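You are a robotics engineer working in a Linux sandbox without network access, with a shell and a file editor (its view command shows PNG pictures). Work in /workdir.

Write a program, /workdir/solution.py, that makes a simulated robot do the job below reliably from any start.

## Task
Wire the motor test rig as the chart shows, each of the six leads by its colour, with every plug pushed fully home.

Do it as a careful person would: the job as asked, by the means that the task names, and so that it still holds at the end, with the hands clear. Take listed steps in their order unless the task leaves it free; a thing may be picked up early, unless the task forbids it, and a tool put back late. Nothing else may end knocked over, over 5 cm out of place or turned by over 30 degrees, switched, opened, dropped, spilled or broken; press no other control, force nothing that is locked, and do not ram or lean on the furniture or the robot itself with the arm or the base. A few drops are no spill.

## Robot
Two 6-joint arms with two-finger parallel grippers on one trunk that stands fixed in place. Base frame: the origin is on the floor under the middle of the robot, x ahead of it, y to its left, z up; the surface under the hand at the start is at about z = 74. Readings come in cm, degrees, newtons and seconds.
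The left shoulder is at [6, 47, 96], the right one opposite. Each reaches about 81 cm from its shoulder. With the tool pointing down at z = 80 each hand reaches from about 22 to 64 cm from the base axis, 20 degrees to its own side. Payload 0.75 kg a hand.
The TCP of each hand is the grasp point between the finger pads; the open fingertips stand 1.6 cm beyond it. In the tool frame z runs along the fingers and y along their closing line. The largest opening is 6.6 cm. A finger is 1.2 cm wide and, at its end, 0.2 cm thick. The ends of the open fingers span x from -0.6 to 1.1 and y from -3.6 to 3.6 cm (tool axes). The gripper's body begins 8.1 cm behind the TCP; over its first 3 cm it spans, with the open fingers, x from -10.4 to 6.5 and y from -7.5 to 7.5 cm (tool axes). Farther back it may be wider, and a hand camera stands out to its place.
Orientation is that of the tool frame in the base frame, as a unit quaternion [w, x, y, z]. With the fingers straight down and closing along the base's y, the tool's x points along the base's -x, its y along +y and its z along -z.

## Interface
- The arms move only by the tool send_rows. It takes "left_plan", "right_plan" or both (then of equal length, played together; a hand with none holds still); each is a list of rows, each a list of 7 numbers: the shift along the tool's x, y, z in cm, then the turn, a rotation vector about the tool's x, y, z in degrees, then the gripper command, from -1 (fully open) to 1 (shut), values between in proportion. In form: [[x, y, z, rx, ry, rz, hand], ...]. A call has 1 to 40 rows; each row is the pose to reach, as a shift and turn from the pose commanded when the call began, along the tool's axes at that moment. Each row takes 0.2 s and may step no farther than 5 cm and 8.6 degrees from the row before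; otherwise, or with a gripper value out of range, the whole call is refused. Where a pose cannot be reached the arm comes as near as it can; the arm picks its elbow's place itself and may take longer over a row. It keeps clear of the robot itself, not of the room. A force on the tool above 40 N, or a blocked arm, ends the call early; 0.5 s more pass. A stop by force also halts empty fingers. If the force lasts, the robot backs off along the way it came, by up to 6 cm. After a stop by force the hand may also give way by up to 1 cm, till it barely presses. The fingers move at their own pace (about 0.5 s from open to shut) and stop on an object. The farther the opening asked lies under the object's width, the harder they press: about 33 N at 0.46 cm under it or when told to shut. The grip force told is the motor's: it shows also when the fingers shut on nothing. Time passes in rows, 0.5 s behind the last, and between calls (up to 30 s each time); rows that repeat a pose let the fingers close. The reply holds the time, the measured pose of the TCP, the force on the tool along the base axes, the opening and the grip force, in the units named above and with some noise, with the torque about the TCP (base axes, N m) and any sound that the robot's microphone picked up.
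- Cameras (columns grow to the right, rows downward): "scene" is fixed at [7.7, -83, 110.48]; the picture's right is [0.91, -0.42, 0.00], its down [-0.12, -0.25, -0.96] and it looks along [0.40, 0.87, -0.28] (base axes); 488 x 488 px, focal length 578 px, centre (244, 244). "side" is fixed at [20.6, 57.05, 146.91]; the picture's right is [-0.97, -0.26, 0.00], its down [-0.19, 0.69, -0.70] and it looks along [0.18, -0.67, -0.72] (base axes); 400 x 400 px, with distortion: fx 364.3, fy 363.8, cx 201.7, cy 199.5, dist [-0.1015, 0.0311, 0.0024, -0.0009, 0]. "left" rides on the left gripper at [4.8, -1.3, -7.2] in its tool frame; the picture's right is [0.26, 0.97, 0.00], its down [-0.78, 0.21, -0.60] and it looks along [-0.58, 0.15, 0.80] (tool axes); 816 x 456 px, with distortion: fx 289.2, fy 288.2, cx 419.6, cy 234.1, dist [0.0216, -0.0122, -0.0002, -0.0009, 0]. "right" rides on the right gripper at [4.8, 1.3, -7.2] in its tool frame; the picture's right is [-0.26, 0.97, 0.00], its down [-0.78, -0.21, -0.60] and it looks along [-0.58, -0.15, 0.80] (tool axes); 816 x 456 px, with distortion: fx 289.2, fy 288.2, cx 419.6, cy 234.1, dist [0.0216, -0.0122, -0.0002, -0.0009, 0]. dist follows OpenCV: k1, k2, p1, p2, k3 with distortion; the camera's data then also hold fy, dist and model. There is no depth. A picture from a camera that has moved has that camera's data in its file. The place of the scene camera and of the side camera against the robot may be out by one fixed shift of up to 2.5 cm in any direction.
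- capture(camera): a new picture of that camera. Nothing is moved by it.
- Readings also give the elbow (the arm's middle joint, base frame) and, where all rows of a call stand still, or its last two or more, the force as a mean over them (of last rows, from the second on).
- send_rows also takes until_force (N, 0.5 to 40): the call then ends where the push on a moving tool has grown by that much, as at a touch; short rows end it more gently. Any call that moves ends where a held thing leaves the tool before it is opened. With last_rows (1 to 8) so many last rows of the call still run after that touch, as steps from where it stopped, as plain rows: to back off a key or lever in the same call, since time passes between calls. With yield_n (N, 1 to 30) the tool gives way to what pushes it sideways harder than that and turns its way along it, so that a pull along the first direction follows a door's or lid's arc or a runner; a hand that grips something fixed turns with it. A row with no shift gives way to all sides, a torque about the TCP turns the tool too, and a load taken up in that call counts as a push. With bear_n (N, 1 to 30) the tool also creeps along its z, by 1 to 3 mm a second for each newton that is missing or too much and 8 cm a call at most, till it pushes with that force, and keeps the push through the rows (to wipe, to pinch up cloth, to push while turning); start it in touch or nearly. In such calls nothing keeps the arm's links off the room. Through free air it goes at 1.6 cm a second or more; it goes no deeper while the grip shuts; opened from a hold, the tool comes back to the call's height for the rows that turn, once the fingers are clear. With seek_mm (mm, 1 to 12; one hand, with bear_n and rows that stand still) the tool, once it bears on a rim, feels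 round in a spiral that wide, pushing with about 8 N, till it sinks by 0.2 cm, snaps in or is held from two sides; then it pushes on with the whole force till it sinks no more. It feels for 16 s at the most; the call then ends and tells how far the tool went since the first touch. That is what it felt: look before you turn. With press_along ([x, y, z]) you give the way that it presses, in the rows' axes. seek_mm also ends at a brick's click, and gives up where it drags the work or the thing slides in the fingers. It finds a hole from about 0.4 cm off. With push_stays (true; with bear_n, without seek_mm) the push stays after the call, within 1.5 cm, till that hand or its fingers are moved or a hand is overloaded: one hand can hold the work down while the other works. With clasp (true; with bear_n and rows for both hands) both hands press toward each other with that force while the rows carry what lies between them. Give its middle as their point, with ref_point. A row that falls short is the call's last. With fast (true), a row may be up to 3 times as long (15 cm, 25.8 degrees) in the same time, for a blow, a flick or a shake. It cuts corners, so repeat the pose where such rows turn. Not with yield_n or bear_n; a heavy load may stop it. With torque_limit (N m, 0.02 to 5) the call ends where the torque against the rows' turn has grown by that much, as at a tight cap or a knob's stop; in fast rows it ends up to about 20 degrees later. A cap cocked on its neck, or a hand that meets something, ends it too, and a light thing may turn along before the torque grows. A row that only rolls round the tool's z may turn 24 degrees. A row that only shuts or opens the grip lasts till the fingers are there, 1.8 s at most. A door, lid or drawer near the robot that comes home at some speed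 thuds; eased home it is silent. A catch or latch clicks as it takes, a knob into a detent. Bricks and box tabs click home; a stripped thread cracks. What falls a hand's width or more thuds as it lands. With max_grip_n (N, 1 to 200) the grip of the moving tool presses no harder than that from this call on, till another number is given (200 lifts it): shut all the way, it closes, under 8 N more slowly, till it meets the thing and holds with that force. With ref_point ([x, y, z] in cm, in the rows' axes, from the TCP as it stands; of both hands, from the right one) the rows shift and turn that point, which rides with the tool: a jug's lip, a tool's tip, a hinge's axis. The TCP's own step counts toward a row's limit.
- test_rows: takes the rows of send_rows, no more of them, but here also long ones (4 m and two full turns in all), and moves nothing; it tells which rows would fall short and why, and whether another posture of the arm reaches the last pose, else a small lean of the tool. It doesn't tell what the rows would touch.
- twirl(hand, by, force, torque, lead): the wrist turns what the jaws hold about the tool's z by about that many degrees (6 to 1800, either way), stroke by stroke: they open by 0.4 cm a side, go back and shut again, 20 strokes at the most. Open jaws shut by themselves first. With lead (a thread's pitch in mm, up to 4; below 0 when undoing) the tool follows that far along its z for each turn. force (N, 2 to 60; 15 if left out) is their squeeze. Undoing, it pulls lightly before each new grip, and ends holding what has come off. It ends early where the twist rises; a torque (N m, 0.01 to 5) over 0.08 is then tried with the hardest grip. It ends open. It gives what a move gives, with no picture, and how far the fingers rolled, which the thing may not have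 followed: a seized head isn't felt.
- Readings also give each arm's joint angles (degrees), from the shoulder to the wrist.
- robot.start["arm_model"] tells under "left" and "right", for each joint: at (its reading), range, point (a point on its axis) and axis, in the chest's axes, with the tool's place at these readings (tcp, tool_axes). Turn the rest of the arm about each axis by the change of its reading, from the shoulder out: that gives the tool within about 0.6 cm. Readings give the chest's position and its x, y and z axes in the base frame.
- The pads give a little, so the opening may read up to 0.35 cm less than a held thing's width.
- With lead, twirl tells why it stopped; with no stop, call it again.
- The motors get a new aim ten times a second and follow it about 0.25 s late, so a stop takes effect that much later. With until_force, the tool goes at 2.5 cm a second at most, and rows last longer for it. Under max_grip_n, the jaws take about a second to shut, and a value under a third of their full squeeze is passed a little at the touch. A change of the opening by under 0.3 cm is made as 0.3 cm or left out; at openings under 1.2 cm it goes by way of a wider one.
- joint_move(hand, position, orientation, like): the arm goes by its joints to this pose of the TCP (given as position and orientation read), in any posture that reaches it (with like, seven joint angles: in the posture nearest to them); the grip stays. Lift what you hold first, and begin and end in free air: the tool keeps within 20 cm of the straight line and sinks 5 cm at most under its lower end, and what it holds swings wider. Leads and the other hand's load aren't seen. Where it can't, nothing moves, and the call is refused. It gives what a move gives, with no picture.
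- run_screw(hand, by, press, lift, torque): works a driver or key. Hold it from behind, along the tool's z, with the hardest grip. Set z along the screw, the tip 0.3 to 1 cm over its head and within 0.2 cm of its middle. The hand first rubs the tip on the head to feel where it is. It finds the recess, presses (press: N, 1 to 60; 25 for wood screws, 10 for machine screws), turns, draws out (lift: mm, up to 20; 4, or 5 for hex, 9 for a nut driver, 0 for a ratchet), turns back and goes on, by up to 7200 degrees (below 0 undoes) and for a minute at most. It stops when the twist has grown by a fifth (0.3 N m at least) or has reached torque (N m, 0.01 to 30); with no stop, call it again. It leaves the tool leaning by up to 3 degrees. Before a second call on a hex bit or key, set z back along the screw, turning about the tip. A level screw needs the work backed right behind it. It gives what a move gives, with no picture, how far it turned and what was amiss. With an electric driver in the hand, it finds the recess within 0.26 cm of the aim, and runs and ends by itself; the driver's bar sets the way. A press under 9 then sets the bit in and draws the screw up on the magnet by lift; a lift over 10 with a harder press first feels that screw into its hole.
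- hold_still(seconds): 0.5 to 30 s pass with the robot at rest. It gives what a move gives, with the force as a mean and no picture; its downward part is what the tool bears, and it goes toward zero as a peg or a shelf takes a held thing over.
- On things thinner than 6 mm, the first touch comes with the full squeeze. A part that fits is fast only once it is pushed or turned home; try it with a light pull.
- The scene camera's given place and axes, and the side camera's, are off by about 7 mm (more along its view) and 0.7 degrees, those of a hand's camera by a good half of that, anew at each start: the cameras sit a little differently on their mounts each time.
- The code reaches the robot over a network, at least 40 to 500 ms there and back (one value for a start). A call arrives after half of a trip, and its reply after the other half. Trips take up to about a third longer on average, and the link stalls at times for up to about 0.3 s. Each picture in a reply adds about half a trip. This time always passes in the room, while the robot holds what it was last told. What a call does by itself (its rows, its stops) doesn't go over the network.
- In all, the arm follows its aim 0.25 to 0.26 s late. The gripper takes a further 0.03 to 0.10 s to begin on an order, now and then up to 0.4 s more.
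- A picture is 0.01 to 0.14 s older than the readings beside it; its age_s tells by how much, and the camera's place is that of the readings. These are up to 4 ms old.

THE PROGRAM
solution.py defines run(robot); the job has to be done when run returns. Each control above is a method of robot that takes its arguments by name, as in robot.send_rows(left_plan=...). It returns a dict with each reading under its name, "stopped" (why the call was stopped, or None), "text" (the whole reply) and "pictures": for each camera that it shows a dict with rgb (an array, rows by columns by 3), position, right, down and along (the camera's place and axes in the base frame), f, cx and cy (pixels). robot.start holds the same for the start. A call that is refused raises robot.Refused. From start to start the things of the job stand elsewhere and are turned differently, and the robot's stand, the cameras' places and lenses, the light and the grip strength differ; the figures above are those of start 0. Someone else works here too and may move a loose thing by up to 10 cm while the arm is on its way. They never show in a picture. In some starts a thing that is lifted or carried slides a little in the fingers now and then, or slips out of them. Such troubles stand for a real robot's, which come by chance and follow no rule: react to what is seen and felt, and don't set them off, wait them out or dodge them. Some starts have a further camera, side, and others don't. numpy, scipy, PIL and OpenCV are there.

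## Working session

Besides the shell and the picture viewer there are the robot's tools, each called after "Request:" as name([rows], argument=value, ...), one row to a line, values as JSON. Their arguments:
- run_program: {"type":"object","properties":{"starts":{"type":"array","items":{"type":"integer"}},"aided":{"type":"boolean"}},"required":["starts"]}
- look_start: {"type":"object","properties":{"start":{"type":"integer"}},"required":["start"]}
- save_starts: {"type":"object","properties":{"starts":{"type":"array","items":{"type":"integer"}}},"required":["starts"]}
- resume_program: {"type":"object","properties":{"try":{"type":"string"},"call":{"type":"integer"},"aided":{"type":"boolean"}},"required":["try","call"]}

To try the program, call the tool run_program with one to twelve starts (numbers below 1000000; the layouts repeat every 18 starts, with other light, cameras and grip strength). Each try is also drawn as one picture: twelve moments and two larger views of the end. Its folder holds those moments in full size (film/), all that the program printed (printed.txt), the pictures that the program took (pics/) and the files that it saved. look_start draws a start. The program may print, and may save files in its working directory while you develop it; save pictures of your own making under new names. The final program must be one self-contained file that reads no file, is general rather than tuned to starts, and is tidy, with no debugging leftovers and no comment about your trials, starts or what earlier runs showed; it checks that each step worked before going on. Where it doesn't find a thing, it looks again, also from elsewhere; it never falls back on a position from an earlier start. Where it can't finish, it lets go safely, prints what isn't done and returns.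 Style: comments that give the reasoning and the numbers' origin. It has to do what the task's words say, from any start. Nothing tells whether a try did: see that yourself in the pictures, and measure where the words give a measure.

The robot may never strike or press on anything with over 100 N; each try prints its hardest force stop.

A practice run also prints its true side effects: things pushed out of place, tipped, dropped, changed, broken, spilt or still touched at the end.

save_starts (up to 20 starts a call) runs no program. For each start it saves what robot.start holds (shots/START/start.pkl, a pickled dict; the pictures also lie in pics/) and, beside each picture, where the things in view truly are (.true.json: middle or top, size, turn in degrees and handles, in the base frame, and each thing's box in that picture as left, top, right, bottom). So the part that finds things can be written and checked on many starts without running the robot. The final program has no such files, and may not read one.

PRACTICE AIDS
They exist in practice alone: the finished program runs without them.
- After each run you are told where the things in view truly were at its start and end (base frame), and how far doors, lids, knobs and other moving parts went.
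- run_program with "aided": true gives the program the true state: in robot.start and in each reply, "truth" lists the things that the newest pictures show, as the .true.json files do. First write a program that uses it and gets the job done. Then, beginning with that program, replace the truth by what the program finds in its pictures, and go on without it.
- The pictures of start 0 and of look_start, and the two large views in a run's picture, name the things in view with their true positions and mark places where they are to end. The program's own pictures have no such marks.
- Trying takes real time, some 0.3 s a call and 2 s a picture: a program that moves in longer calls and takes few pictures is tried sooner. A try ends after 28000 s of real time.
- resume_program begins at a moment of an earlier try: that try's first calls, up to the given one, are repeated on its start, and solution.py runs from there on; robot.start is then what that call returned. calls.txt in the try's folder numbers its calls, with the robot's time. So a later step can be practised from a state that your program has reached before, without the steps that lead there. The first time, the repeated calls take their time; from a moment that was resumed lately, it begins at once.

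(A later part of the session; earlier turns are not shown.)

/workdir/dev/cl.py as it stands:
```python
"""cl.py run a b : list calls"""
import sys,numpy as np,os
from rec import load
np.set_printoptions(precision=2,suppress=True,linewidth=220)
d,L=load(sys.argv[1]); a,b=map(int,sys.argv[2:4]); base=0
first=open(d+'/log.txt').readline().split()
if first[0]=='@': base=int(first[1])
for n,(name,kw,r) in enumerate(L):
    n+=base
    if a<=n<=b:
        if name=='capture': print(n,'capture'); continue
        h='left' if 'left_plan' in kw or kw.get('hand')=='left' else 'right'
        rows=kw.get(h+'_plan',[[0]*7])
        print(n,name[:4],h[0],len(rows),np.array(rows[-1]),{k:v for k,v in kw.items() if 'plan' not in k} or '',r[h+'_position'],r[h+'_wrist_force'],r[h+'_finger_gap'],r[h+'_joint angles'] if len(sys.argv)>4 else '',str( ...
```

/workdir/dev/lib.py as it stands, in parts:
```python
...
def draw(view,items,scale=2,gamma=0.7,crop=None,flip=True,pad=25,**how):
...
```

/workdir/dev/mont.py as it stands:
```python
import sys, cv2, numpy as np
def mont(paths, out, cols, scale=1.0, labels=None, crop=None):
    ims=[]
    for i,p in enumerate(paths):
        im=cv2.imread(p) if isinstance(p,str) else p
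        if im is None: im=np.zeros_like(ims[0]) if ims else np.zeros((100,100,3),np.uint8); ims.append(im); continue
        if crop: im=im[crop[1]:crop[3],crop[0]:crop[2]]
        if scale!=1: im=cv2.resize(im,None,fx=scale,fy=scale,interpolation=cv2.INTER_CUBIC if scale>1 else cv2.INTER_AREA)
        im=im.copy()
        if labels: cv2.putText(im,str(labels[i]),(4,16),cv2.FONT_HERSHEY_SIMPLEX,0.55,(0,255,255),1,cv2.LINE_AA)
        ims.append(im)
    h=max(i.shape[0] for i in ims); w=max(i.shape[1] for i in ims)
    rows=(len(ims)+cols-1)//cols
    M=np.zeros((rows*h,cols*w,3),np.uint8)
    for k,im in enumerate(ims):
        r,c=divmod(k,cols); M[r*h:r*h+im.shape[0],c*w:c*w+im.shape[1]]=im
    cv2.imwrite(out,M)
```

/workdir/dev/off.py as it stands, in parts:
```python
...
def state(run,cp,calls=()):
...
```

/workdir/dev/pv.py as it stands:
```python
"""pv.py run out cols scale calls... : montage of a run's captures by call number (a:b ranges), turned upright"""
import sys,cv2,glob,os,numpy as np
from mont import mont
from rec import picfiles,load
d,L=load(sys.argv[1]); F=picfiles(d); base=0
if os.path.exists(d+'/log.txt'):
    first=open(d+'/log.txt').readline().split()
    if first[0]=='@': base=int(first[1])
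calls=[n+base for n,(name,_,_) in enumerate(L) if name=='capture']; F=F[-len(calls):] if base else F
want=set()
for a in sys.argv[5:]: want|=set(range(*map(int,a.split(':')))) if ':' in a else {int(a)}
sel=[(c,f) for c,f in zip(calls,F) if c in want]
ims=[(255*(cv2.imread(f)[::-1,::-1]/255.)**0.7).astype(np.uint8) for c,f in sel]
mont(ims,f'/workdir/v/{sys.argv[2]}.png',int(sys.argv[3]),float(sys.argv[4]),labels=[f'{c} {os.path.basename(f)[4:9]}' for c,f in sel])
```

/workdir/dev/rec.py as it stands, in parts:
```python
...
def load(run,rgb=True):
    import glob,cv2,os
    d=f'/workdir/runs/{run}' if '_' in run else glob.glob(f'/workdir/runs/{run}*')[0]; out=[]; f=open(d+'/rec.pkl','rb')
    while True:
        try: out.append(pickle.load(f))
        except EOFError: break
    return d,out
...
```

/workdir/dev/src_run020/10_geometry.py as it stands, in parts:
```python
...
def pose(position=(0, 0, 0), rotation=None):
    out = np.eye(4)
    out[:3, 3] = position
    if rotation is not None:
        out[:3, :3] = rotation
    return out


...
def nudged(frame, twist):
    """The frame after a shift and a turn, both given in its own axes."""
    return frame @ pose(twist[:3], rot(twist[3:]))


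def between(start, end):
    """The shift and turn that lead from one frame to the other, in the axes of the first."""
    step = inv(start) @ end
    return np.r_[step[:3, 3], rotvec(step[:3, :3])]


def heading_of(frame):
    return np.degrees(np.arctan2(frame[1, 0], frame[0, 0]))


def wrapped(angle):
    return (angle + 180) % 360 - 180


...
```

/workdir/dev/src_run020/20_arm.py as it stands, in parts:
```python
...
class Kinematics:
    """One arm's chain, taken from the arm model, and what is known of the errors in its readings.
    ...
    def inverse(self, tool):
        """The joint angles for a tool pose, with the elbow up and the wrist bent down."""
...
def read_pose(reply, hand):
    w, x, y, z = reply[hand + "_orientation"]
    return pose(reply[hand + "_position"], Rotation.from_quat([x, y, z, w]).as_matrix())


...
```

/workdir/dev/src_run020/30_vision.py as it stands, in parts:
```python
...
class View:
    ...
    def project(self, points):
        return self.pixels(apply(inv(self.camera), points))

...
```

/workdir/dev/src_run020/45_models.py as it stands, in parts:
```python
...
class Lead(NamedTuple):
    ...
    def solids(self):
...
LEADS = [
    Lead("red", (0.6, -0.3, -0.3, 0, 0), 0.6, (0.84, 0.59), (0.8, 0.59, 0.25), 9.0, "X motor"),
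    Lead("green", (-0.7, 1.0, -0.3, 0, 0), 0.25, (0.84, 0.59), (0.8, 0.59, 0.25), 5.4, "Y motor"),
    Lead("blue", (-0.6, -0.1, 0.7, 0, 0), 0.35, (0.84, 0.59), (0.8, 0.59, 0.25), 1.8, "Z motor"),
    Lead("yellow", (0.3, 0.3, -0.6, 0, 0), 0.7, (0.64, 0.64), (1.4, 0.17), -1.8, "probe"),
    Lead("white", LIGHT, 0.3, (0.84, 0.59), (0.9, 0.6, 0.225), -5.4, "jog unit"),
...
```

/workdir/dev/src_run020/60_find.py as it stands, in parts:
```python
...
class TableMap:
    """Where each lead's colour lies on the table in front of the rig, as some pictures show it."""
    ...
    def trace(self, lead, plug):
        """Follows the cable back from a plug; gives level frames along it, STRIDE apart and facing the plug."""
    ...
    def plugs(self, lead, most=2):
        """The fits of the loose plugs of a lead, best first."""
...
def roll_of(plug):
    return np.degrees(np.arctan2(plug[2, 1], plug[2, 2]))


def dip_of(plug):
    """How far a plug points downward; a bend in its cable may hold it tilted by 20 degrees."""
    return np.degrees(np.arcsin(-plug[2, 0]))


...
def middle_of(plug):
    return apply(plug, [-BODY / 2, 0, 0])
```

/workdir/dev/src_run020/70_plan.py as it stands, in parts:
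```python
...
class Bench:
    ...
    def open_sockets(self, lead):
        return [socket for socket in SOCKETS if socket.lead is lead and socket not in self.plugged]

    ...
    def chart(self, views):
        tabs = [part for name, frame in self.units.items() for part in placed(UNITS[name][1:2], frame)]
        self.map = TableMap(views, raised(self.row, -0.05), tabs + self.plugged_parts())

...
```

```bash
cd /workdir/dev; export OMP_NUM_THREADS=1; ls ../runs | tr '\n' ' '; echo; python - <<'E'
import glob,re,collections
for d in sorted(glob.glob('/workdir/runs/0*')):
    try: t=open(d+'/log.txt').read()
    except: continue
    s=re.findall(r'press (\d+) \[(.*?)\] \[(.*?)\] (snap)? ?(\d+)',t)
    sn=[(f,round(sum(float(x)**2 for x in w.split(','))**.5)) for f,p,w,h,n in s if h]
    if len(sn)>=6: print(d.split('/')[-1],' '.join(f'{a}({b})' for a,b in sn),'| unsnapped>=20:',[(f,p.split()[0],n) for f,p,w,h,n in s if not h and int(f)>=20])
E
```

```text
002_start1 003_start0 005_start0 005_start9 006_start0 006_start9 007_start0 008_start0 008_start1 008_start2 008_start3 008_start4 008_start5 008_start6 008_start7 008_start8 009_start10 009_start11 009_start12 009_start13 009_start14 009_start15 009_start16 009_start17 009_start9 010_start0 011_start0 011_start4 011_start6 012_start0 013_start0 014_start0 015_start18 015_start21 015_start22 015_start24 015_start27 015_start31 016_start20 016_start28 016_start33 016_start36 016_start39 016_start42 016_start45 016_start49 017_start39 018_start36 019_start42 020_start54 020_start55 020_start58 020_start59 020_start60 020_start61 020_start62 020_start65 020_start66 020_start68 020_start70 020_start71 
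015_start18 14(28) 14(20) 14(20) 14(30) 14(24) 14(27) 14(23) 14(27) 14(28) 20(29) 14(21) | unsnapped>=20: []
015_start21 20(28) 14(25) 14(28) 14(20) 14(27) 14(22) 14(25) 14(30) 20(38) 14(30) 14(25) | unsnapped>=20: []
015_start22 14(21) 14(28) 20(26) 14(22) 14(25) 14(27) 14(19) 14(26) 20(6) 14(28) 14(29) 14(26) | unsnapped>=20: []
015_start24 14(20) 14(23) 14(20) 20(29) 20(31) 20(26) 14(26) 14(26) 14(18) 14(21) 14(25) | unsnapped>=20: [('20', '0.42', '193'), ('20', '0.49', '199')]
015_start27 14(25) 14(24) 14(28) 14(26) 14(17) 14(29) 14(24) 26(36) 14(25) 14(28) 14(23) 14(20) | unsnapped>=20: [('20', '0.58', '366'), ('20', '0.82', '372'), ('26', '1.94', '373'), ('32', '1.91', '374'), ('20', '0.95', '512')]
015_start31 14(34) 14(20) 14(24) 14(20) 20(27) 14(24) 14(21) 14(29) 14(28) 14(25) 14(26) | unsnapped>=20: [('20', '0.69', '424'), ('26', '1.39', '425'), ('32', '1.33', '426'), ('20', '0.73', '660'), ('26', '1.46', '661'), ('32', '1.43', '662')]
016_start20 20(25) 14(28) 14(23) 14(25) 14(22) 14(20) 14(21) 14(25) 14(27) 14(28) 14(30) 14(25) | unsnapped>=20: [('20', '0.82', '80'), ('26', '0.82', '81')]
016_start28 14(24) 14(23) 14(25) 14(25) 14(22) 20(29) 14(29) 14(21) 14(23) 14(31) 26(30) 14(26) | unsnapped>=20: [('20', '1.09', '344')]
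016_start33 14(22) 20(24) 14(24) 14(22) 14(27) 14(26) 14(22) 20(36) 14(31) 14(33) 14(28) 20(25) | unsnapped>=20: [('20', '0.7', '107')]
016_start36 14(26) 14(19) 20(30) 20(33) 14(26) 14(34) 14(17) 14(19) 14(21) 14(23) 14(24) | unsnapped>=20: []
016_start39 14(21) 14(22) 14(24) 14(20) 14(18) 14(28) 14(20) 14(24) 14(29) 14(23) 14(29) 14(21) | unsnapped>=20: []
016_start42 14(24) 20(28) 14(21) 14(26) 14(21) 14(18) 14(24) 14(24) 14(18) 14(22) 14(29) | unsnapped>=20: []
016_start45 14(27) 14(21) 14(26) 14(25) 14(16) 14(21) 14(21) 14(23) 14(27) 14(21) 14(20) 14(22) | unsnapped>=20: []
016_start49 14(20) 14(17) 14(25) 14(27) 14(20) 14(31) 14(27) 14(21) 14(29) 14(22) 14(26) 14(25) | unsnapped>=20: []
017_start39 14(22) 14(23) 14(29) 14(23) 14(22) 14(24) 14(20) | unsnapped>=20: []
018_start36 14(24) 14(21) 20(7) 14(19) 14(21) 20(23) 14(32) | unsnapped>=20: [('20', '1.29', '423'), ('26', '1.33', '424'), ('32', '1.27', '425'), ('40', '1.37', '426')]
020_start54 14(23) 20(20) 14(20) 14(19) 14(20) 14(17) 14(22) 20(23) 14(24) 14(22) 14(19) 14(24) 14(27) | unsnapped>=20: []
020_start55 14(21) 14(22) 20(26) 14(22) 14(18) 14(30) 20(28) 14(24) 14(28) 14(26) 14(24) 14(23) | unsnapped>=20: []
020_start58 14(19) 14(27) 14(25) 14(31) 14(18) 14(30) 14(22) 14(29) 20(35) 14(28) 14(22) 14(25) | unsnapped>=20: [('20', '0.88', '367')]
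020_start59 14(22) 14(27) 14(29) 14(30) 14(23) 14(22) 20(22) 14(27) 20(33) 20(29) 20(23) 14(27) | unsnapped>=20: []
020_start60 14(21) 14(25) 14(26) 14(20) 14(22) 20(27) 14(24) 14(27) 14(21) 14(25) 14(28) 14(30) | unsnapped>=20: []
020_start61 14(25) 14(30) 14(23) 14(29) 14(21) 14(24) 14(22) 14(30) 14(22) 14(20) 14(22) 14(24) | unsnapped>=20: []
020_start62 14(20) 14(20) 14(22) 14(26) 14(19) 20(8) 20(21) 14(21) 14(24) 14(27) 14(19) 14(23) | unsnapped>=20: []
020_start65 14(17) 14(27) 14(20) 20(6) 20(25) 14(19) 14(21) 14(26) 14(21) 14(29) 14(20) 14(26) | unsnapped>=20: []
020_start66 14(20) 14(24) 14(29) 14(22) 14(27) 14(19) 20(26) 14(27) 14(26) 14(32) 14(26) 14(28) | unsnapped>=20: []
020_start68 14(20) 20(30) 14(23) 14(30) 14(19) 14(25) 14(24) 20(26) 14(33) 14(23) 14(18) 14(23) | unsnapped>=20: []
020_start70 14(24) 14(24) 14(26) 14(27) 14(20) 14(22) 14(20) 14(27) 14(19) 14(34) 14(22) 14(26) | unsnapped>=20: []
020_start71 14(23) 14(20) 14(22) 14(23) 14(21) 14(22) 14(15) 14(24) 14(29) 14(23) 14(26) 20(24) | unsnapped>=20: []
```

```bash
cd /workdir/dev; export OMP_NUM_THREADS=1; python pv.py 020_start54 a 3 0.62 251:300; python cl.py 020_start54 284 298
```

```text
284 send l 7 [ -4.05  -9.48   9.11  -0.01 -20.44  29.15  -0.21]  [44.62, 1.15, 79.66] [0.2, -1.8, 1.1] 4.01   
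285 capture
286 send l 9 [ 0.54  0.16  1.93 -0.09  0.11  0.03  0.61]  [44.65, 1.18, 77.82] [1.4, -0.8, 2.0] 1.29   
287 send l 9 [ 0.15  0.24  0.14 -0.02 -0.02 -0.03  0.61]  [44.38, 1.66, 77.1] [-5.7, 6.7, 1.5] 1.29   
288 send l 9 [-0.23 -0.09 -0.26  0.02  0.01  0.04  0.61]  [44.63, 1.52, 77.75] [-0.3, 2.3, 2.4] 1.29   
289 send l 9 [ 0.   -0.03  0.07 -0.    0.   -0.    0.61]  [44.61, 1.35, 77.82] [1.3, -1.5, 2.1] 1.29   
290 send l 9 [ 0.03  0.06  0.09 -0.01 -0.   -0.01  0.61]  [44.56, 1.37, 77.76] [1.5, -1.0, 1.4] 1.29   
291 send l 5 [ 0.26  0.13  1.52 -0.04 -0.02 -0.07  0.61]  [44.48, 1.46, 76.01] [-2.3, 3.0, 4.1] 1.29   
292 send l 1 [-0. -0.  0.  0.  0.  0.  1.]  [44.48, 1.43, 76.01] [-2.2, 2.0, 4.8] 0.13   
293 send l 6 [ 4.82  0.04 -2.54  0.26 -1.35 -0.14  1.  ]  [39.84, 4.03, 76.03] [6.4, -8.4, -4.0] 0.13   
294 send l 2 [-1.25 -0.81 -5.27  0.71  0.14  0.57  1.  ]  [39.98, 3.98, 81.18] [4.3, -3.5, -5.3] 0.13   
295 send l 17 [  2.5    6.34   2.39 -17.89  -1.32 -93.05   1.  ]  [40.31, 9.28, 79.91] [1.3, -0.9, 2.2] 0.15   pop
296 send l 3 [ 2.74 -0.03  3.21  0.51  0.24 -0.13  1.  ]  [39.7, 7.65, 75.99] [-4.6, 7.2, 2.1] 0.15   
297 send l 1 [-0.    0.    0.   -0.    0.   -0.    0.52]  [39.68, 7.49, 75.96] [-2.6, 3.4, 1.8] 1.6   
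298 send l 1 [-0.02  0.53 -4.09  0.13  0.76  0.15  0.52]  [39.11, 7.22, 78.7] [6.6, -7.3, -3.1] 1.61   
```

View /workdir/v/a.png

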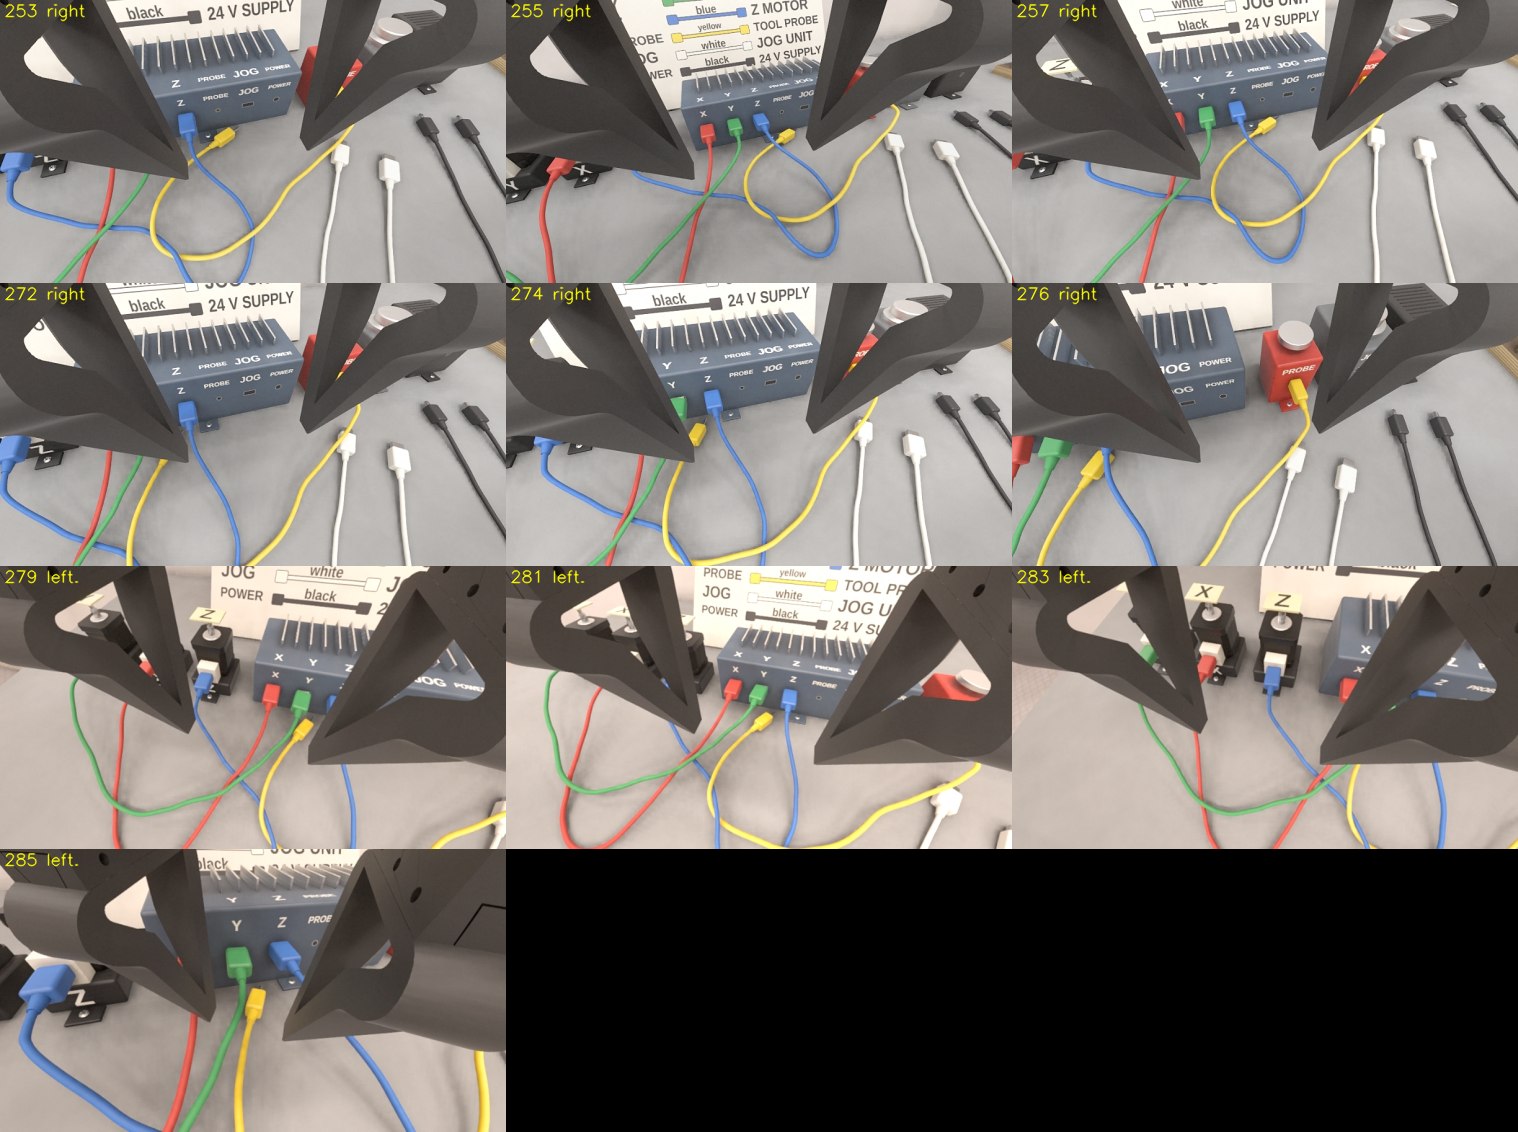

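```bash
cd /workdir/dev; export OMP_NUM_THREADS=1; cat lib.py | head -30; cat > bl1.py <<'E'
import glob,sys
from lib import *
from rec import load
np.set_printoptions(precision=1,suppress=True,linewidth=200)
rows=[]
for d in sorted(glob.glob('/workdir/runs/020*')+glob.glob('/workdir/runs/016*')):
    r=d.split('/')[-1]; _,L=load(r); st=L[0][2]
    K={h:Kinematics(h,st) for h in('left','right')}; C={h:read_pose(st,h) for h in K}
    for n,(name,kw,x) in enumerate(L):
        if name=='joint_move':
            w,a,b,c=kw['orientation']; C[kw['hand']]=pose(kw['position'],Rotation.from_quat([a,b,c,w]).as_matrix()); continue
        if name!='send_rows': continue
        h='left' if 'left_plan' in kw else 'right'; cmd=nudged(C[h],np.array(kw[h+'_plan'][-1][:6])); m=read_pose(x,h)
        dj=wrapped(K[h].inverse(cmd)-K[h].inverse(m)); b=between(m,cmd)
        if len(kw[h+'_plan'])==5 and x[h+'_finger_gap']>1 and np.abs(dj).max()>5: rows.append((norm(b[:3]),norm(b[3:]),norm(dj),dj,r,n,str(x['stopped'])[30:55],norm(x[h+'_wrist_force'])))
        C[h]=m if x['stopped'] else cmd
        if x['stopped'] and "row's line" in x['stopped']: break
rows.sort(key=lambda r:-r[0])
for r in rows[:45]: print('%.1f %.1f %.1f'%r[:3],*r[3:7],round(r[7]))
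print(len(rows))
E
python bl1.py
```

```text
"""dev loader: executes the src parts in one namespace"""
import glob as _g, os as _os
for _f in sorted(_g.glob('/workdir/dev/src/*.py')):
    exec(compile(open(_f).read(),_f,'exec'))
import pickle
np.set_printoptions(precision=2,suppress=True,linewidth=170)
from mont import mont
def start_of(n): return pickle.load(open(f'/workdir/shots/{n}/start.pkl','rb'))
def oldpics(run): return [e for e in pickle.load(open(f'/workdir/runs/{run}/log.pkl','rb')) if e['kind']=='pic']
def draw(view,items,scale=2,gamma=0.7,crop=None,flip=True,pad=25,**how):
    im=(255*(view.rgb[...,::-1]/255.)**gamma).astype(np.uint8)
    im=cv2.resize(im,None,fx=scale,fy=scale,interpolation=cv2.INTER_CUBIC); allp=[]
    for k,(solids,frame) in enumerate(items):
        p,n,o=visible_outline(view,solids,frame,**how)
        if not len(p): continue
        uv=(view.project(apply(frame,p))+0.5)*scale-0.5; allp.append(uv)
        for u in uv: cv2.circle(im,(int(round(u[0]*16)),int(round(u[1]*16))),12,[(0,255,255),(255,0,255),(255,255,0)][k%3],-1,cv2.LINE_AA,4)
    if crop=='auto' and allp:
        a=np.vstack(allp); lo=np.maximum(a.min(0)-pad*scale,0).astype(int); hi=(a.max(0)+pad*scale).astype(int); im=im[lo[1]:hi[1],lo[0]:hi[0]]
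    elif isinstance(crop,tuple): im=im[int(max(crop[1],0)*scale):int(crop[3]*scale),int(max(crop[0],0)*scale):int(crop[2]*scale)]
    return np.ascontiguousarray(im[::-1,::-1]) if flip else im
10.2 16.0 31.3 [ -1.6 -19.2  21.8   7.9   3.5   7.6] 016_start20 216  the force on the tool pa 9
9.6 7.4 8.9 [-7.7 -0.7 -0.9 -3.2 -2.5 -0.3] 020_start62 204 the arm was blocked; the  8
9.4 6.7 8.7 [-7.8 -0.1 -0.4 -2.6 -2.6 -0.1] 020_start59 140 the force on the tool pas 10
9.1 6.5 8.6 [-7.8 -0.2 -1.7 -2.8 -1.3 -0.6] 016_start33 107 the arm was blocked; the  6
8.9 6.4 8.2 [-7.4 -1.  -0.9 -3.  -1.  -0.8] 020_start54 104  20
8.7 6.8 8.3 [-7.5 -0.6 -1.2 -2.8 -1.3 -0.1] 020_start65 144 the arm was blocked; the  6
8.7 7.1 7.7 [-7.   0.6 -1.8 -2.6 -0.2  0.2] 020_start59 144  30
8.7 7.1 7.8 [-7.  -0.6  0.3 -2.9 -1.5  1. ] 020_start70 140  27
8.6 6.6 7.8 [-7.1 -0.2 -0.7 -2.7 -1.3 -0.3] 020_start62 203  26
8.6 7.0 8.8 [-7.5 -0.8 -1.9 -3.  -2.7 -0.4] 016_start20 81  the arm was blocked; the 6
8.6 6.6 8.0 [-7.4 -0.2 -1.6 -2.3 -0.  -0.4] 016_start33 125  24
8.5 6.2 7.6 [-7.  -0.4 -0.1 -2.7 -1.3 -0.1] 020_start71 144  23
8.5 6.5 7.4 [-6.8 -0.2 -1.  -2.6 -0.5 -0.2] 020_start61 170  29
8.4 6.2 8.3 [-7.4 -0.4 -1.3 -3.2 -1.3 -0.2] 016_start36 164  33
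8.4 6.6 8.5 [-7.8 -0.6 -2.1 -2.4 -1.2 -0.6] 020_start58 367  the arm was blocked; the 5
8.2 6.7 8.3 [-7.3 -0.2 -1.6 -3.3 -0.7  0.4] 020_start68 94  30
8.2 6.0 7.5 [-7.  -0.1 -0.6 -2.6 -1.   0.1] 016_start28 321  31
8.2 6.6 8.0 [-7.1 -0.7 -1.4 -3.  -1.4  0.1] 016_start33 338  36
8.2 6.5 8.0 [-7.5 -0.5 -1.3 -2.6  0.  -0.2] 020_start54 321  23
8.2 6.6 7.4 [-6.8 -0.3 -0.5 -2.6 -1.1  0.3] 020_start55 194  30
8.2 6.2 7.3 [-6.8 -0.4 -0.3 -2.6 -0.9 -0.1] 020_start58 198  30
8.1 6.3 7.4 [-6.6  0.6 -2.7 -1.9  0.5 -0.7] 016_start20 138  28
8.1 6.6 7.4 [-6.7 -0.1 -0.6 -2.6 -1.4  0.5] 020_start54 503  27
8.0 6.5 6.9 [-6.3 -1.  -0.2 -2.4 -0.8  0.6] 016_start49 166  27
8.0 5.8 7.4 [-6.8 -0.2 -1.3 -2.3 -0.6 -0.5] 016_start20 228  36
8.0 6.6 7.0 [-6.5 -1.   0.4 -2.1 -0.7  0.9] 016_start39 165  20
8.0 6.3 8.2 [-7.6 -0.3 -1.4 -2.6 -0.5 -0.2] 020_start58 273  35
7.9 6.3 7.2 [-6.7 -0.3 -0.1 -2.4 -0.6  0.4] 020_start65 207  19
7.9 6.0 6.9 [-6.4 -0.1 -0.7 -2.4 -0.7  0. ] 016_start45 134  21
7.9 6.1 7.3 [-6.6 -0.3 -0.3 -2.8 -1.5  0.2] 016_start36 216  34
7.9 6.3 7.3 [-6.6 -0.5 -0.1 -2.6 -1.2  0.5] 020_start66 256  27
7.9 6.3 6.8 [-6.3 -0.  -1.5 -2.1  0.4 -0.2] 016_start33 207  22
7.9 6.1 7.9 [-7.1 -0.6 -1.3 -2.5 -1.8 -0.2] 016_start20 80  34
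7.8 5.8 7.1 [-6.7 -0.4 -1.1 -2.1 -0.2 -0.5] 016_start20 237  25
7.8 5.8 7.1 [-6.6  0.1 -0.9 -2.4 -0.8 -0.3] 020_start54 216  17
7.8 6.1 7.1 [-6.6 -0.4 -0.6 -2.4 -1.1  0.1] 020_start66 93  24
7.8 5.8 7.0 [-6.6 -0.3 -0.9 -1.9 -0.8 -0.3] 020_start68 142  30
7.7 6.1 7.9 [-7.1 -0.2 -1.7 -2.7 -0.9 -0.2] 016_start28 207  29
7.6 6.1 6.7 [-6.1 -0.5 -1.  -2.3 -1.2  0. ] 016_start33 286  26
7.5 6.0 7.0 [-6.4 -0.5 -0.6 -2.5 -0.6  0.2] 020_start54 103  23
7.5 5.9 6.9 [-6.4 -0.5 -0.9 -2.  -0.9  0. ] 020_start60 90  25
7.5 6.5 6.9 [-6.3 -0.3 -1.1 -2.5 -0.8  0.5] 020_start71 211  22
7.4 5.7 6.9 [-6.4 -0.1 -0.9 -2.3 -0.9 -0. ] 020_start58 94  27
7.4 5.8 7.0 [-6.5 -0.3 -0.6 -2.3 -0.8  0.1] 020_start65 143  23
7.4 6.2 6.8 [-5.9 -1.4  0.5 -2.3 -1.9  0.5] 016_start49 254  31
132
```

```bash
cd /workdir/dev; export OMP_NUM_THREADS=1; python lg.py 020_start60 260 480 | cut -c1-400;  python pv.py 020_start60 a 3 0.62 265:275 316:323 341:346 356:360 365:368 387:393 445:448
```

```text
@265 white1(45,-33 8° r-85)(45,-38 -12° r65)
@267 black1(46,-45 -28°)(41,-49 -29°) | driver R30 o2.3 | h0.76... g1.18 i0.74 a0.72 s0.87 A.... 8:0.59 14:1.12* 0:1.1
@292 black1(41,-48 -51°) | supply R20 o2.3 | h0.81.. g1.18 i0.65 a0.62 s0.97 A.... 8:0.58 14:1.02* 0:1.0
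@316 white2(44,-32 15°)(45,-36 -16°) | driver R15 o2.3 r0.37 | h0.72... g1.6 i0.51 AGAIN0.7(0.04,0.27,-9.36) a0.72 s0.85 A.. 8:0.46 14:0.97* 0:0.94
@341 white1(48,-37 -14° r-89)
@343 white1(48,-37 -22°) | R10 b4.1 o1.3 r0.74 covered STAGE [ 45.26 -41.18] -30 | h0.82. g0.2
@356 white2(45,-37 169° r59)
@365 white9(48,-38 150° r88)
@387 white1(44,-38 -14° r31) | R10 b8.1 o1.3 r0.59 covered STAGE [ 43.75 -43.18] -35 | h0.38^-8 FAILED pick
@391 white1(44,-38 167° r-55)
@398 white9(48,-38 160°) NO WAY white
@420 s0.87 blas:0.62/-0.02 s0.8 whij:0.17/-0.36 s0.81 yelp:0.95/-0.02 s0.71 blad:0.76/-0.05 s0.61 whid:0.91/0.01 s0.7 yeld:0.98/-0.04 s0.79 blud:0.97/-0.04 s0.84 gred:0.96/-0.01 s0.9 redd:0.97/-0.04 s0.71 bluZ:0.97/0.05 s0.69 redX:0.96/0.02 s0.69 greY:0.94/0.02
@445 white1(44,-38 -15° r-86).... d0.67 topple right 10 -1.0 [-0.14  0.98 -0.46 -1.18 -1.07 -1.22]
@455 white2(43,-41 -42°) | jog unit R20 | h0.77^9 tilted 11. g1.6 i0.58 a0.58 s0.84 A.... 8:0.42 14:0.87* 0:0.86
```

View /workdir/v/a.png

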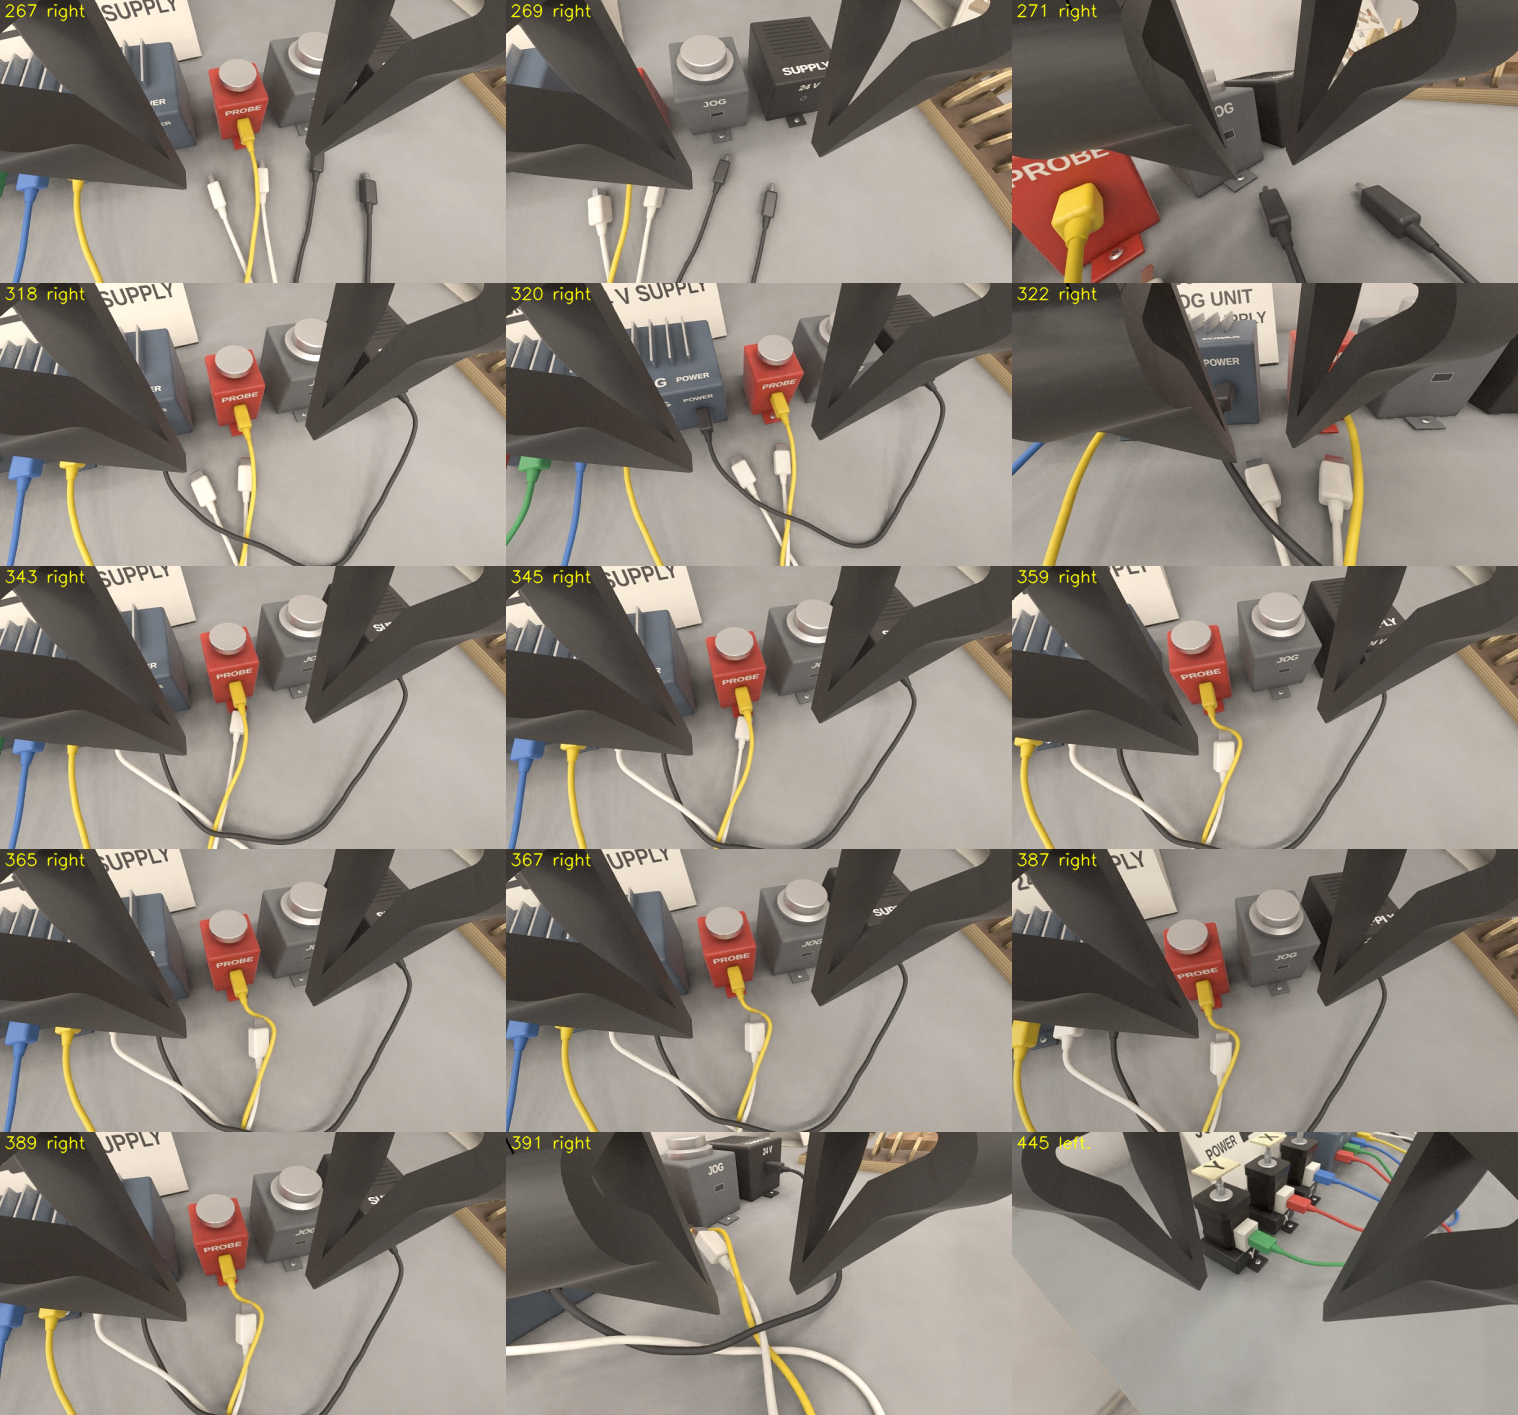

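```bash
cd /workdir/dev; cat off.py; cat pl2.py; cat /tmp/ed.py; grep -n "refind" ../runs/020_start60/log.txt | tail -9
```

```text
"""offline: state(run, checkpoint) -> bench, arms, views by call"""
from lib import *
import rec,types
def note(*a): print(*a)
import lib; lib.note=note
def state(run,cp,calls=()):
    d,L=rec.load(run); first=open(d+'/log.txt').readline().split(); base=int(first[1]) if first[0]=='@' else 0
    s=pickle.loads(pickle.load(open(d+'/states.pkl','rb'))[cp])
    link=Link(types.SimpleNamespace(start=L[0][2],n=0)); arms=[Arm(h,link) for h in ('left','right')]
    for a,x in zip(arms,s['arms']): a.__dict__.update(x)
    b=Bench(arms,s['units']); b.loose={l:s['loose'][l.name] for l in LEADS}; b.plugged={SOCKETS[k] for k in s['plugged']}
    F=rec.picfiles(d); caps=[n for n,(name,_,_) in enumerate(L) if name=='capture']; F=F[-len(caps):]; V={}
    for n,f in zip(caps,F):
        if n+base in calls:
            h=L[n][1]['camera']; p=dict(L[n][2]['pictures'][h]); p['rgb']=cv2.imread(f)[...,::-1]
            last=next(r for name,_,r in L[n::-1] if 'left_position' in r)
            V[n+base]=arms[h=='right'].view(p,last[h+'_finger_gap'])
    return b,arms,V
from off import *
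import time
for run,cp,name,calls in (('016_start36',249,'yellow',range(249,257)),('016_start20',196,'red',range(196,205)),('016_start42',363,'white',range(363,369)),('016_start39',193,'green',range(193,198)),('016_start39',209,'green',range(209,214)),('016_start33',156,'red',range(156,165)),('016_start49',191,'green',range(191,197)),('017_start39',231,'green',range(231,235)),('017_start39',245,'green',range(245,249)),('018_start36',267,'yellow',range(277,283)),('018_start36',298,'yellow',range(298,302)),('018_start36',308,'yellow',range(308,314))):
    b,arms,V=state(run,cp,calls); lead=next(l for l in LEADS if l.name==name); vs=[v for v in V.values() if v.tool[2,3]>84]
    b.chart(vs[-4:]); b.loose[lead]=[f.frame for f in b.map.plugs(lead,len(b.open_sockets(lead)))]; t=time.time(); w=b.next_way(lead)
    print(run,cp,middle_of(b.loose[lead][0]),round(heading_of(b.loose[lead][0])),w and (w.socket and w.socket.unit,w.arm.hand,w.pitch,w.grasp.back,w.grasp.skew,round(w.grasp.opening,1),round(w.grasp.risk,2),round(w.cost),None if w.spot is None else (w.spot[:2,3],round(heading_of(w.spot)))),round(time.time()-t,1))
import re
def sub(f,a,b):
    p='/workdir/dev/src/'+f; s=open(p).read()
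    assert s.count(a)==1,(f,s.count(a),a[:60])
    open(p,'w').write(s.replace(a,b))
223:  refind white 1 [(array([ 48.  , -36.53,  74.77]), -14, -89)]
225:  refind white 1 [(array([ 48.08, -36.81,  74.49]), -22, -2)]
232:  refind white 2 [(array([ 44.51, -37.2 ,  74.79]), 169, 59)]
234:  refind white 9 [(array([ 47.78, -37.65,  75.03]), 150, 88)]
236:  refind white 1 [(array([ 44.32, -37.79,  74.88]), -14, 31)]
241:  refind white 1 [(array([ 44.5 , -37.72,  75.06]), 167, -55)]
243:  refind white 9 [(array([ 47.57, -37.57,  74.61]), 160, 0)]
271:  refind white 1 [(array([ 44.4 , -37.85,  74.4 ]), -15, -86)]
279:  refind white 2 [(array([ 43.01, -41.32,  74.61]), -42, 8)]
```

```bash
cd /workdir/dev; export OMP_NUM_THREADS=1; cat > pf2.py <<'E'
from off import *
import lib
ims=[]
lead=LEADS[4]
for cp,calls in ((265,[267]),(341,[343]),(356,[359]),(365,[367]),(387,[389]),(391,range(392,395)),(398,range(399,402)),(445,range(446,450))):
    b,arms,V=state('020_start60',cp,calls); vs=[v for v in V.values()][:1]; b.chart(vs)
    old=TableMap.fit_plug; tried=[]
    def spy(self,lead,middle,heading):
        f=old(self,lead,middle,heading); tried.append(f); print('   cand',middle[:2],heading,'->',middle_of(f.frame),round(heading_of(f.frame)),round(roll_of(f.frame)),round(dip_of(f.frame)),round(f.share,2),f.count,'trace',len(self.trace(lead,f.frame))); return f
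    TableMap.fit_plug=spy; print(cp,list(V)); F=b.map.plugs(lead,len(b.open_sockets(lead))); TableMap.fit_plug=old
    u=vs[0].project(np.array([[44.5,-37,75]]))[0]
    ims.append(draw(vs[0],[(lead.solids(),f.frame) for f in tried[:2]],scale=3,crop=(u[0]-60,u[1]-70,u[0]+60,u[1]+60)))
mont(ims,'/workdir/v/b.png',4,1.0)
E
python pf2.py
```

```text
265 [267]
   cand [ 44.94 -32.75] 15 -> [ 44.97 -32.94  74.78] 8 -85 -2 0.91 53 trace 10
   cand [ 45.54 -37.95] 345 -> [ 45.31 -37.98  74.73] -12 65 -7 0.81 56 trace 14
341 [343]
   cand [ 47.74 -36.37] 345 -> [ 48.   -36.53  74.77] -14 -89 -4 0.58 46 trace 20
   cand [ 46.34 -35.57] 150 -> [ 46.24 -35.36  74.9 ] 154 -30 2 0.34 60 trace 3
356 [359]
   cand [ 44.54 -37.35] 345 -> [ 44.51 -37.2   74.79] 169 59 0 0.56 59 trace 1
   cand [ 43.14 -36.75] 150 -> [ 43.67 -37.07  74.86] -35 58 6 0.28 58 trace 1
   cand [ 45.94 -38.15] 330 -> [ 45.91 -38.    74.53] 156 0 0 0.33 58 trace 1
365 [367]
   cand [ 44.54 -37.85] 345 -> [ 44.38 -37.74  74.97] 165 -58 0 0.49 59 trace 1
   cand [ 43.14 -37.05] 135 -> [ 43.59 -37.5   74.87] 136 30 -1 0.27 62 trace 2
   cand [ 45.94 -38.65] 330 -> [ 45.75 -38.69  74.52] 155 0 0 0.36 59 trace 1
387 [389]
   cand [ 44.34 -37.85] 345 -> [ 44.32 -37.79  74.88] -14 31 -1 0.55 57 trace 11
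   cand [ 43.14 -36.85] 135 -> [ 43.26 -37.31  75.13] -42 -63 4 0.24 58 trace 1
   cand [ 45.74 -38.65] 330 -> [ 45.52 -38.58  74.78] 153 -60 4 0.34 58 trace 1
391 [394]
   cand [ 44.54 -37.84] 345 -> [ 44.5  -37.72  75.06] 167 -55 5 0.54 60 trace 1
   cand [ 43.14 -37.24] 150 -> [ 43.65 -37.67  74.57] 148 2 0 0.34 59 trace 2
   cand [ 45.94 -38.44] 330 -> [ 45.78 -38.39  74.58] -28 90 -3 0.33 49 trace 15
398 [400]
   cand [ 44.54 -37.72] 345 -> [ 44.53 -37.69  74.52] 166 2 0 0.49 60 trace 1
   cand [ 43.14 -37.12] 150 -> [ 43.5  -37.48  75.08] 150 86 2 0.27 56 trace 2
   cand [ 45.74 -38.72] 330 -> [ 45.75 -38.54  74.54] 156 -1 0 0.37 59 trace 1
445 [448]
   cand [ 44.34 -37.86] 345 -> [ 44.4  -37.85  74.4 ] -15 -86 -8 0.52 58 trace 12
   cand [ 43.14 -36.86] 135 -> [ 43.23 -37.15  74.91] -42 -30 1 0.23 63 trace 1
   cand [ 45.74 -38.46] 330 -> [ 45.56 -38.48  74.77] 153 -59 5 0.29 58 trace 1
```

View /workdir/v/b.png

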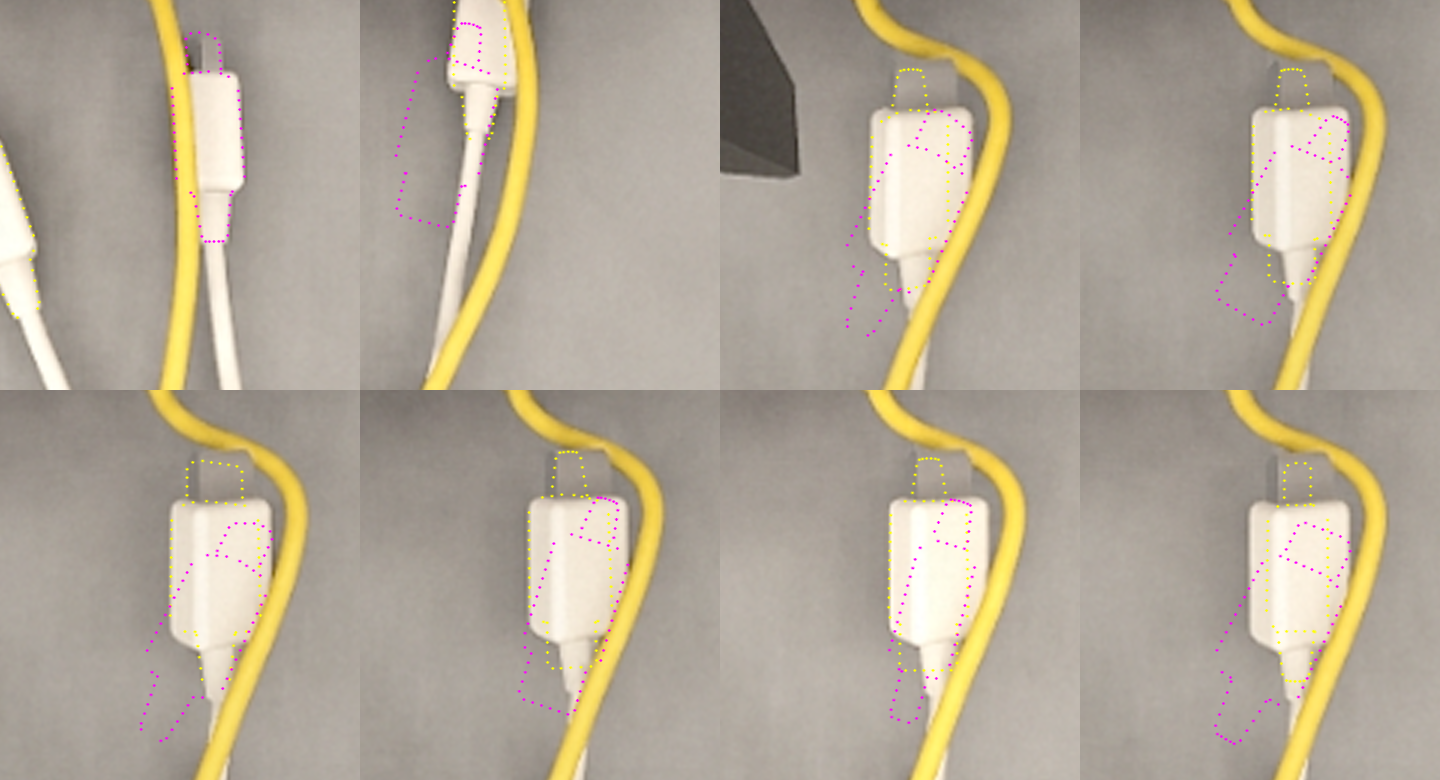

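```bash
cd /workdir/dev; export OMP_NUM_THREADS=1; cat > pf3.py <<'E'
"""all first pictures of refinds: candidates with share and trace"""
from off import *
import lib,glob,sys,re,functools
rec.load=functools.lru_cache(2)(rec.load)
out=[]
for d in sorted(glob.glob('/workdir/runs/020*')+glob.glob('/workdir/runs/016*')+glob.glob('/workdir/runs/018*')+glob.glob('/workdir/runs/019*')):
    run=d.split('/')[-1]; t=open(d+'/log.txt').read()
    for m in re.finditer(r'@ (\d+) .*\n(?:.*(?:MISS|RESTATE).*\n)*  refind (\w+) (\d+)',t):
        cp,name=int(m[1]),m[2]; lead=next(l for l in LEADS if l.name==name)
        try: b,arms,V=state(run,cp,range(cp+1,cp+6))
        except Exception as e: continue
        vs=list(V.values())[:1]
        if not vs: continue
        b.chart(vs); old=TableMap.fit_plug; tried=[]
        def spy(self,lead,middle,heading):
            f=old(self,lead,middle,heading); tried.append((run,cp,name,middle_of(f.frame).round(1),round(heading_of(f.frame)),round(wrapped(heading_of(f.frame)-heading)),round(roll_of(f.frame)),round(f.share,2),len(self.trace(lead,f.frame)))); return f
        TableMap.fit_plug=spy; F=b.map.plugs(lead,len(b.open_sockets(lead))); TableMap.fit_plug=old; out+=tried
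pickle.dump(out,open('cache/pf3.pkl','wb'))
print(len(out))
import collections
H=collections.Counter((min(int(o[7]*20),16)/20,min(o[8],6)//2*2) for o in out)
for s in sorted({k[0] for k in H}): print(s,[H[s,t] for t in (0,2,4,6)])
for o in out:
    if 0.4<o[7]<0.62 or o[7]>0.6 and o[8]<5: print(*o)
E
time python pf3.py
```

```text
558
0.0 [32, 0, 0, 3]
0.05 [1, 1, 0, 0]
0.1 [2, 0, 0, 0]
0.2 [5, 0, 1, 1]
0.25 [14, 4, 1, 5]
0.3 [14, 5, 2, 10]
0.35 [9, 5, 2, 4]
0.4 [2, 1, 0, 3]
0.45 [4, 2, 0, 3]
0.5 [1, 0, 0, 2]
0.55 [1, 0, 0, 3]
0.6 [0, 0, 0, 2]
0.65 [0, 0, 0, 2]
0.7 [0, 0, 2, 3]
0.75 [1, 0, 0, 12]
0.8 [1, 2, 0, 390]
016_start20 47 blue [49.5 -6.8 74.9] 149 -1 89 0.42 1
016_start20 141 red [49.9  8.4 75.1] 165 0 -87 0.41 2
016_start20 160 red [49.9  8.4 75.2] 166 1 -86 0.48 2
016_start20 381 white [ 45.4 -42.4  75.2] -11 4 -60 0.47 19
016_start33 390 black [ 45.  -42.3  74.6] 20 -175 -3 0.47 19
016_start36 79 blue [49.5  1.7 74.5] 30 0 -1 0.97 1
016_start36 249 yellow [49.7 -5.9 74.7] -64 -4 0 0.86 3
016_start36 352 yellow [49.6 -5.7 74.7] -63 -3 0 0.87 2
016_start42 313 white [ 45.  -33.   74.8] -172 173 -90 0.77 1
016_start42 313 white [ 44.1 -33.2  74.8] -162 3 -87 0.47 1
016_start42 315 black [ 45.  -44.5  74.6] 164 -1 -1 0.44 21
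016_start42 363 white [ 44.6 -36.3  74.4] -16 -1 0 0.74 4
016_start42 363 white [ 43.6 -35.8  75.1] 151 1 86 0.44 1
016_start42 410 white [ 45.8 -41.7  74.7] 164 -1 87 0.49 2
016_start45 94 blue [40.5 -1.7 74.9] 33 3 83 0.54 34
016_start45 101 blue [40.4 -1.7 74.6] -135 0 89 0.48 10
016_start49 257 yellow [ 47.5 -15.   74. ] 164 -1 3 0.47 1
018_start36 284 yellow [49.2  3.  74.6] -13 2 7 0.55 21
020_start60 316 white [ 44.6 -36.3  74.5] -16 -1 1 0.74 4
020_start60 341 white [ 48.  -36.5  74.8] -14 1 -89 0.58 20
020_start60 356 white [ 44.5 -37.2  74.8] 169 -176 59 0.56 1
020_start60 365 white [ 44.4 -37.7  75. ] 165 180 -58 0.49 1
020_start60 387 white [ 44.3 -37.8  74.9] -14 1 31 0.55 11
020_start60 391 white [ 44.5 -37.7  75.1] 167 -178 -55 0.54 1
020_start60 398 white [ 44.5 -37.7  74.5] 166 -179 2 0.49 1
020_start60 445 white [ 44.4 -37.9  74.4] -15 0 -86 0.52 12
020_start66 305 black [ 44.  -31.2  74.6] 40 175 0 0.43 26
real	1m34.138s
user	1m33.705s
sys	0m1.677s
```

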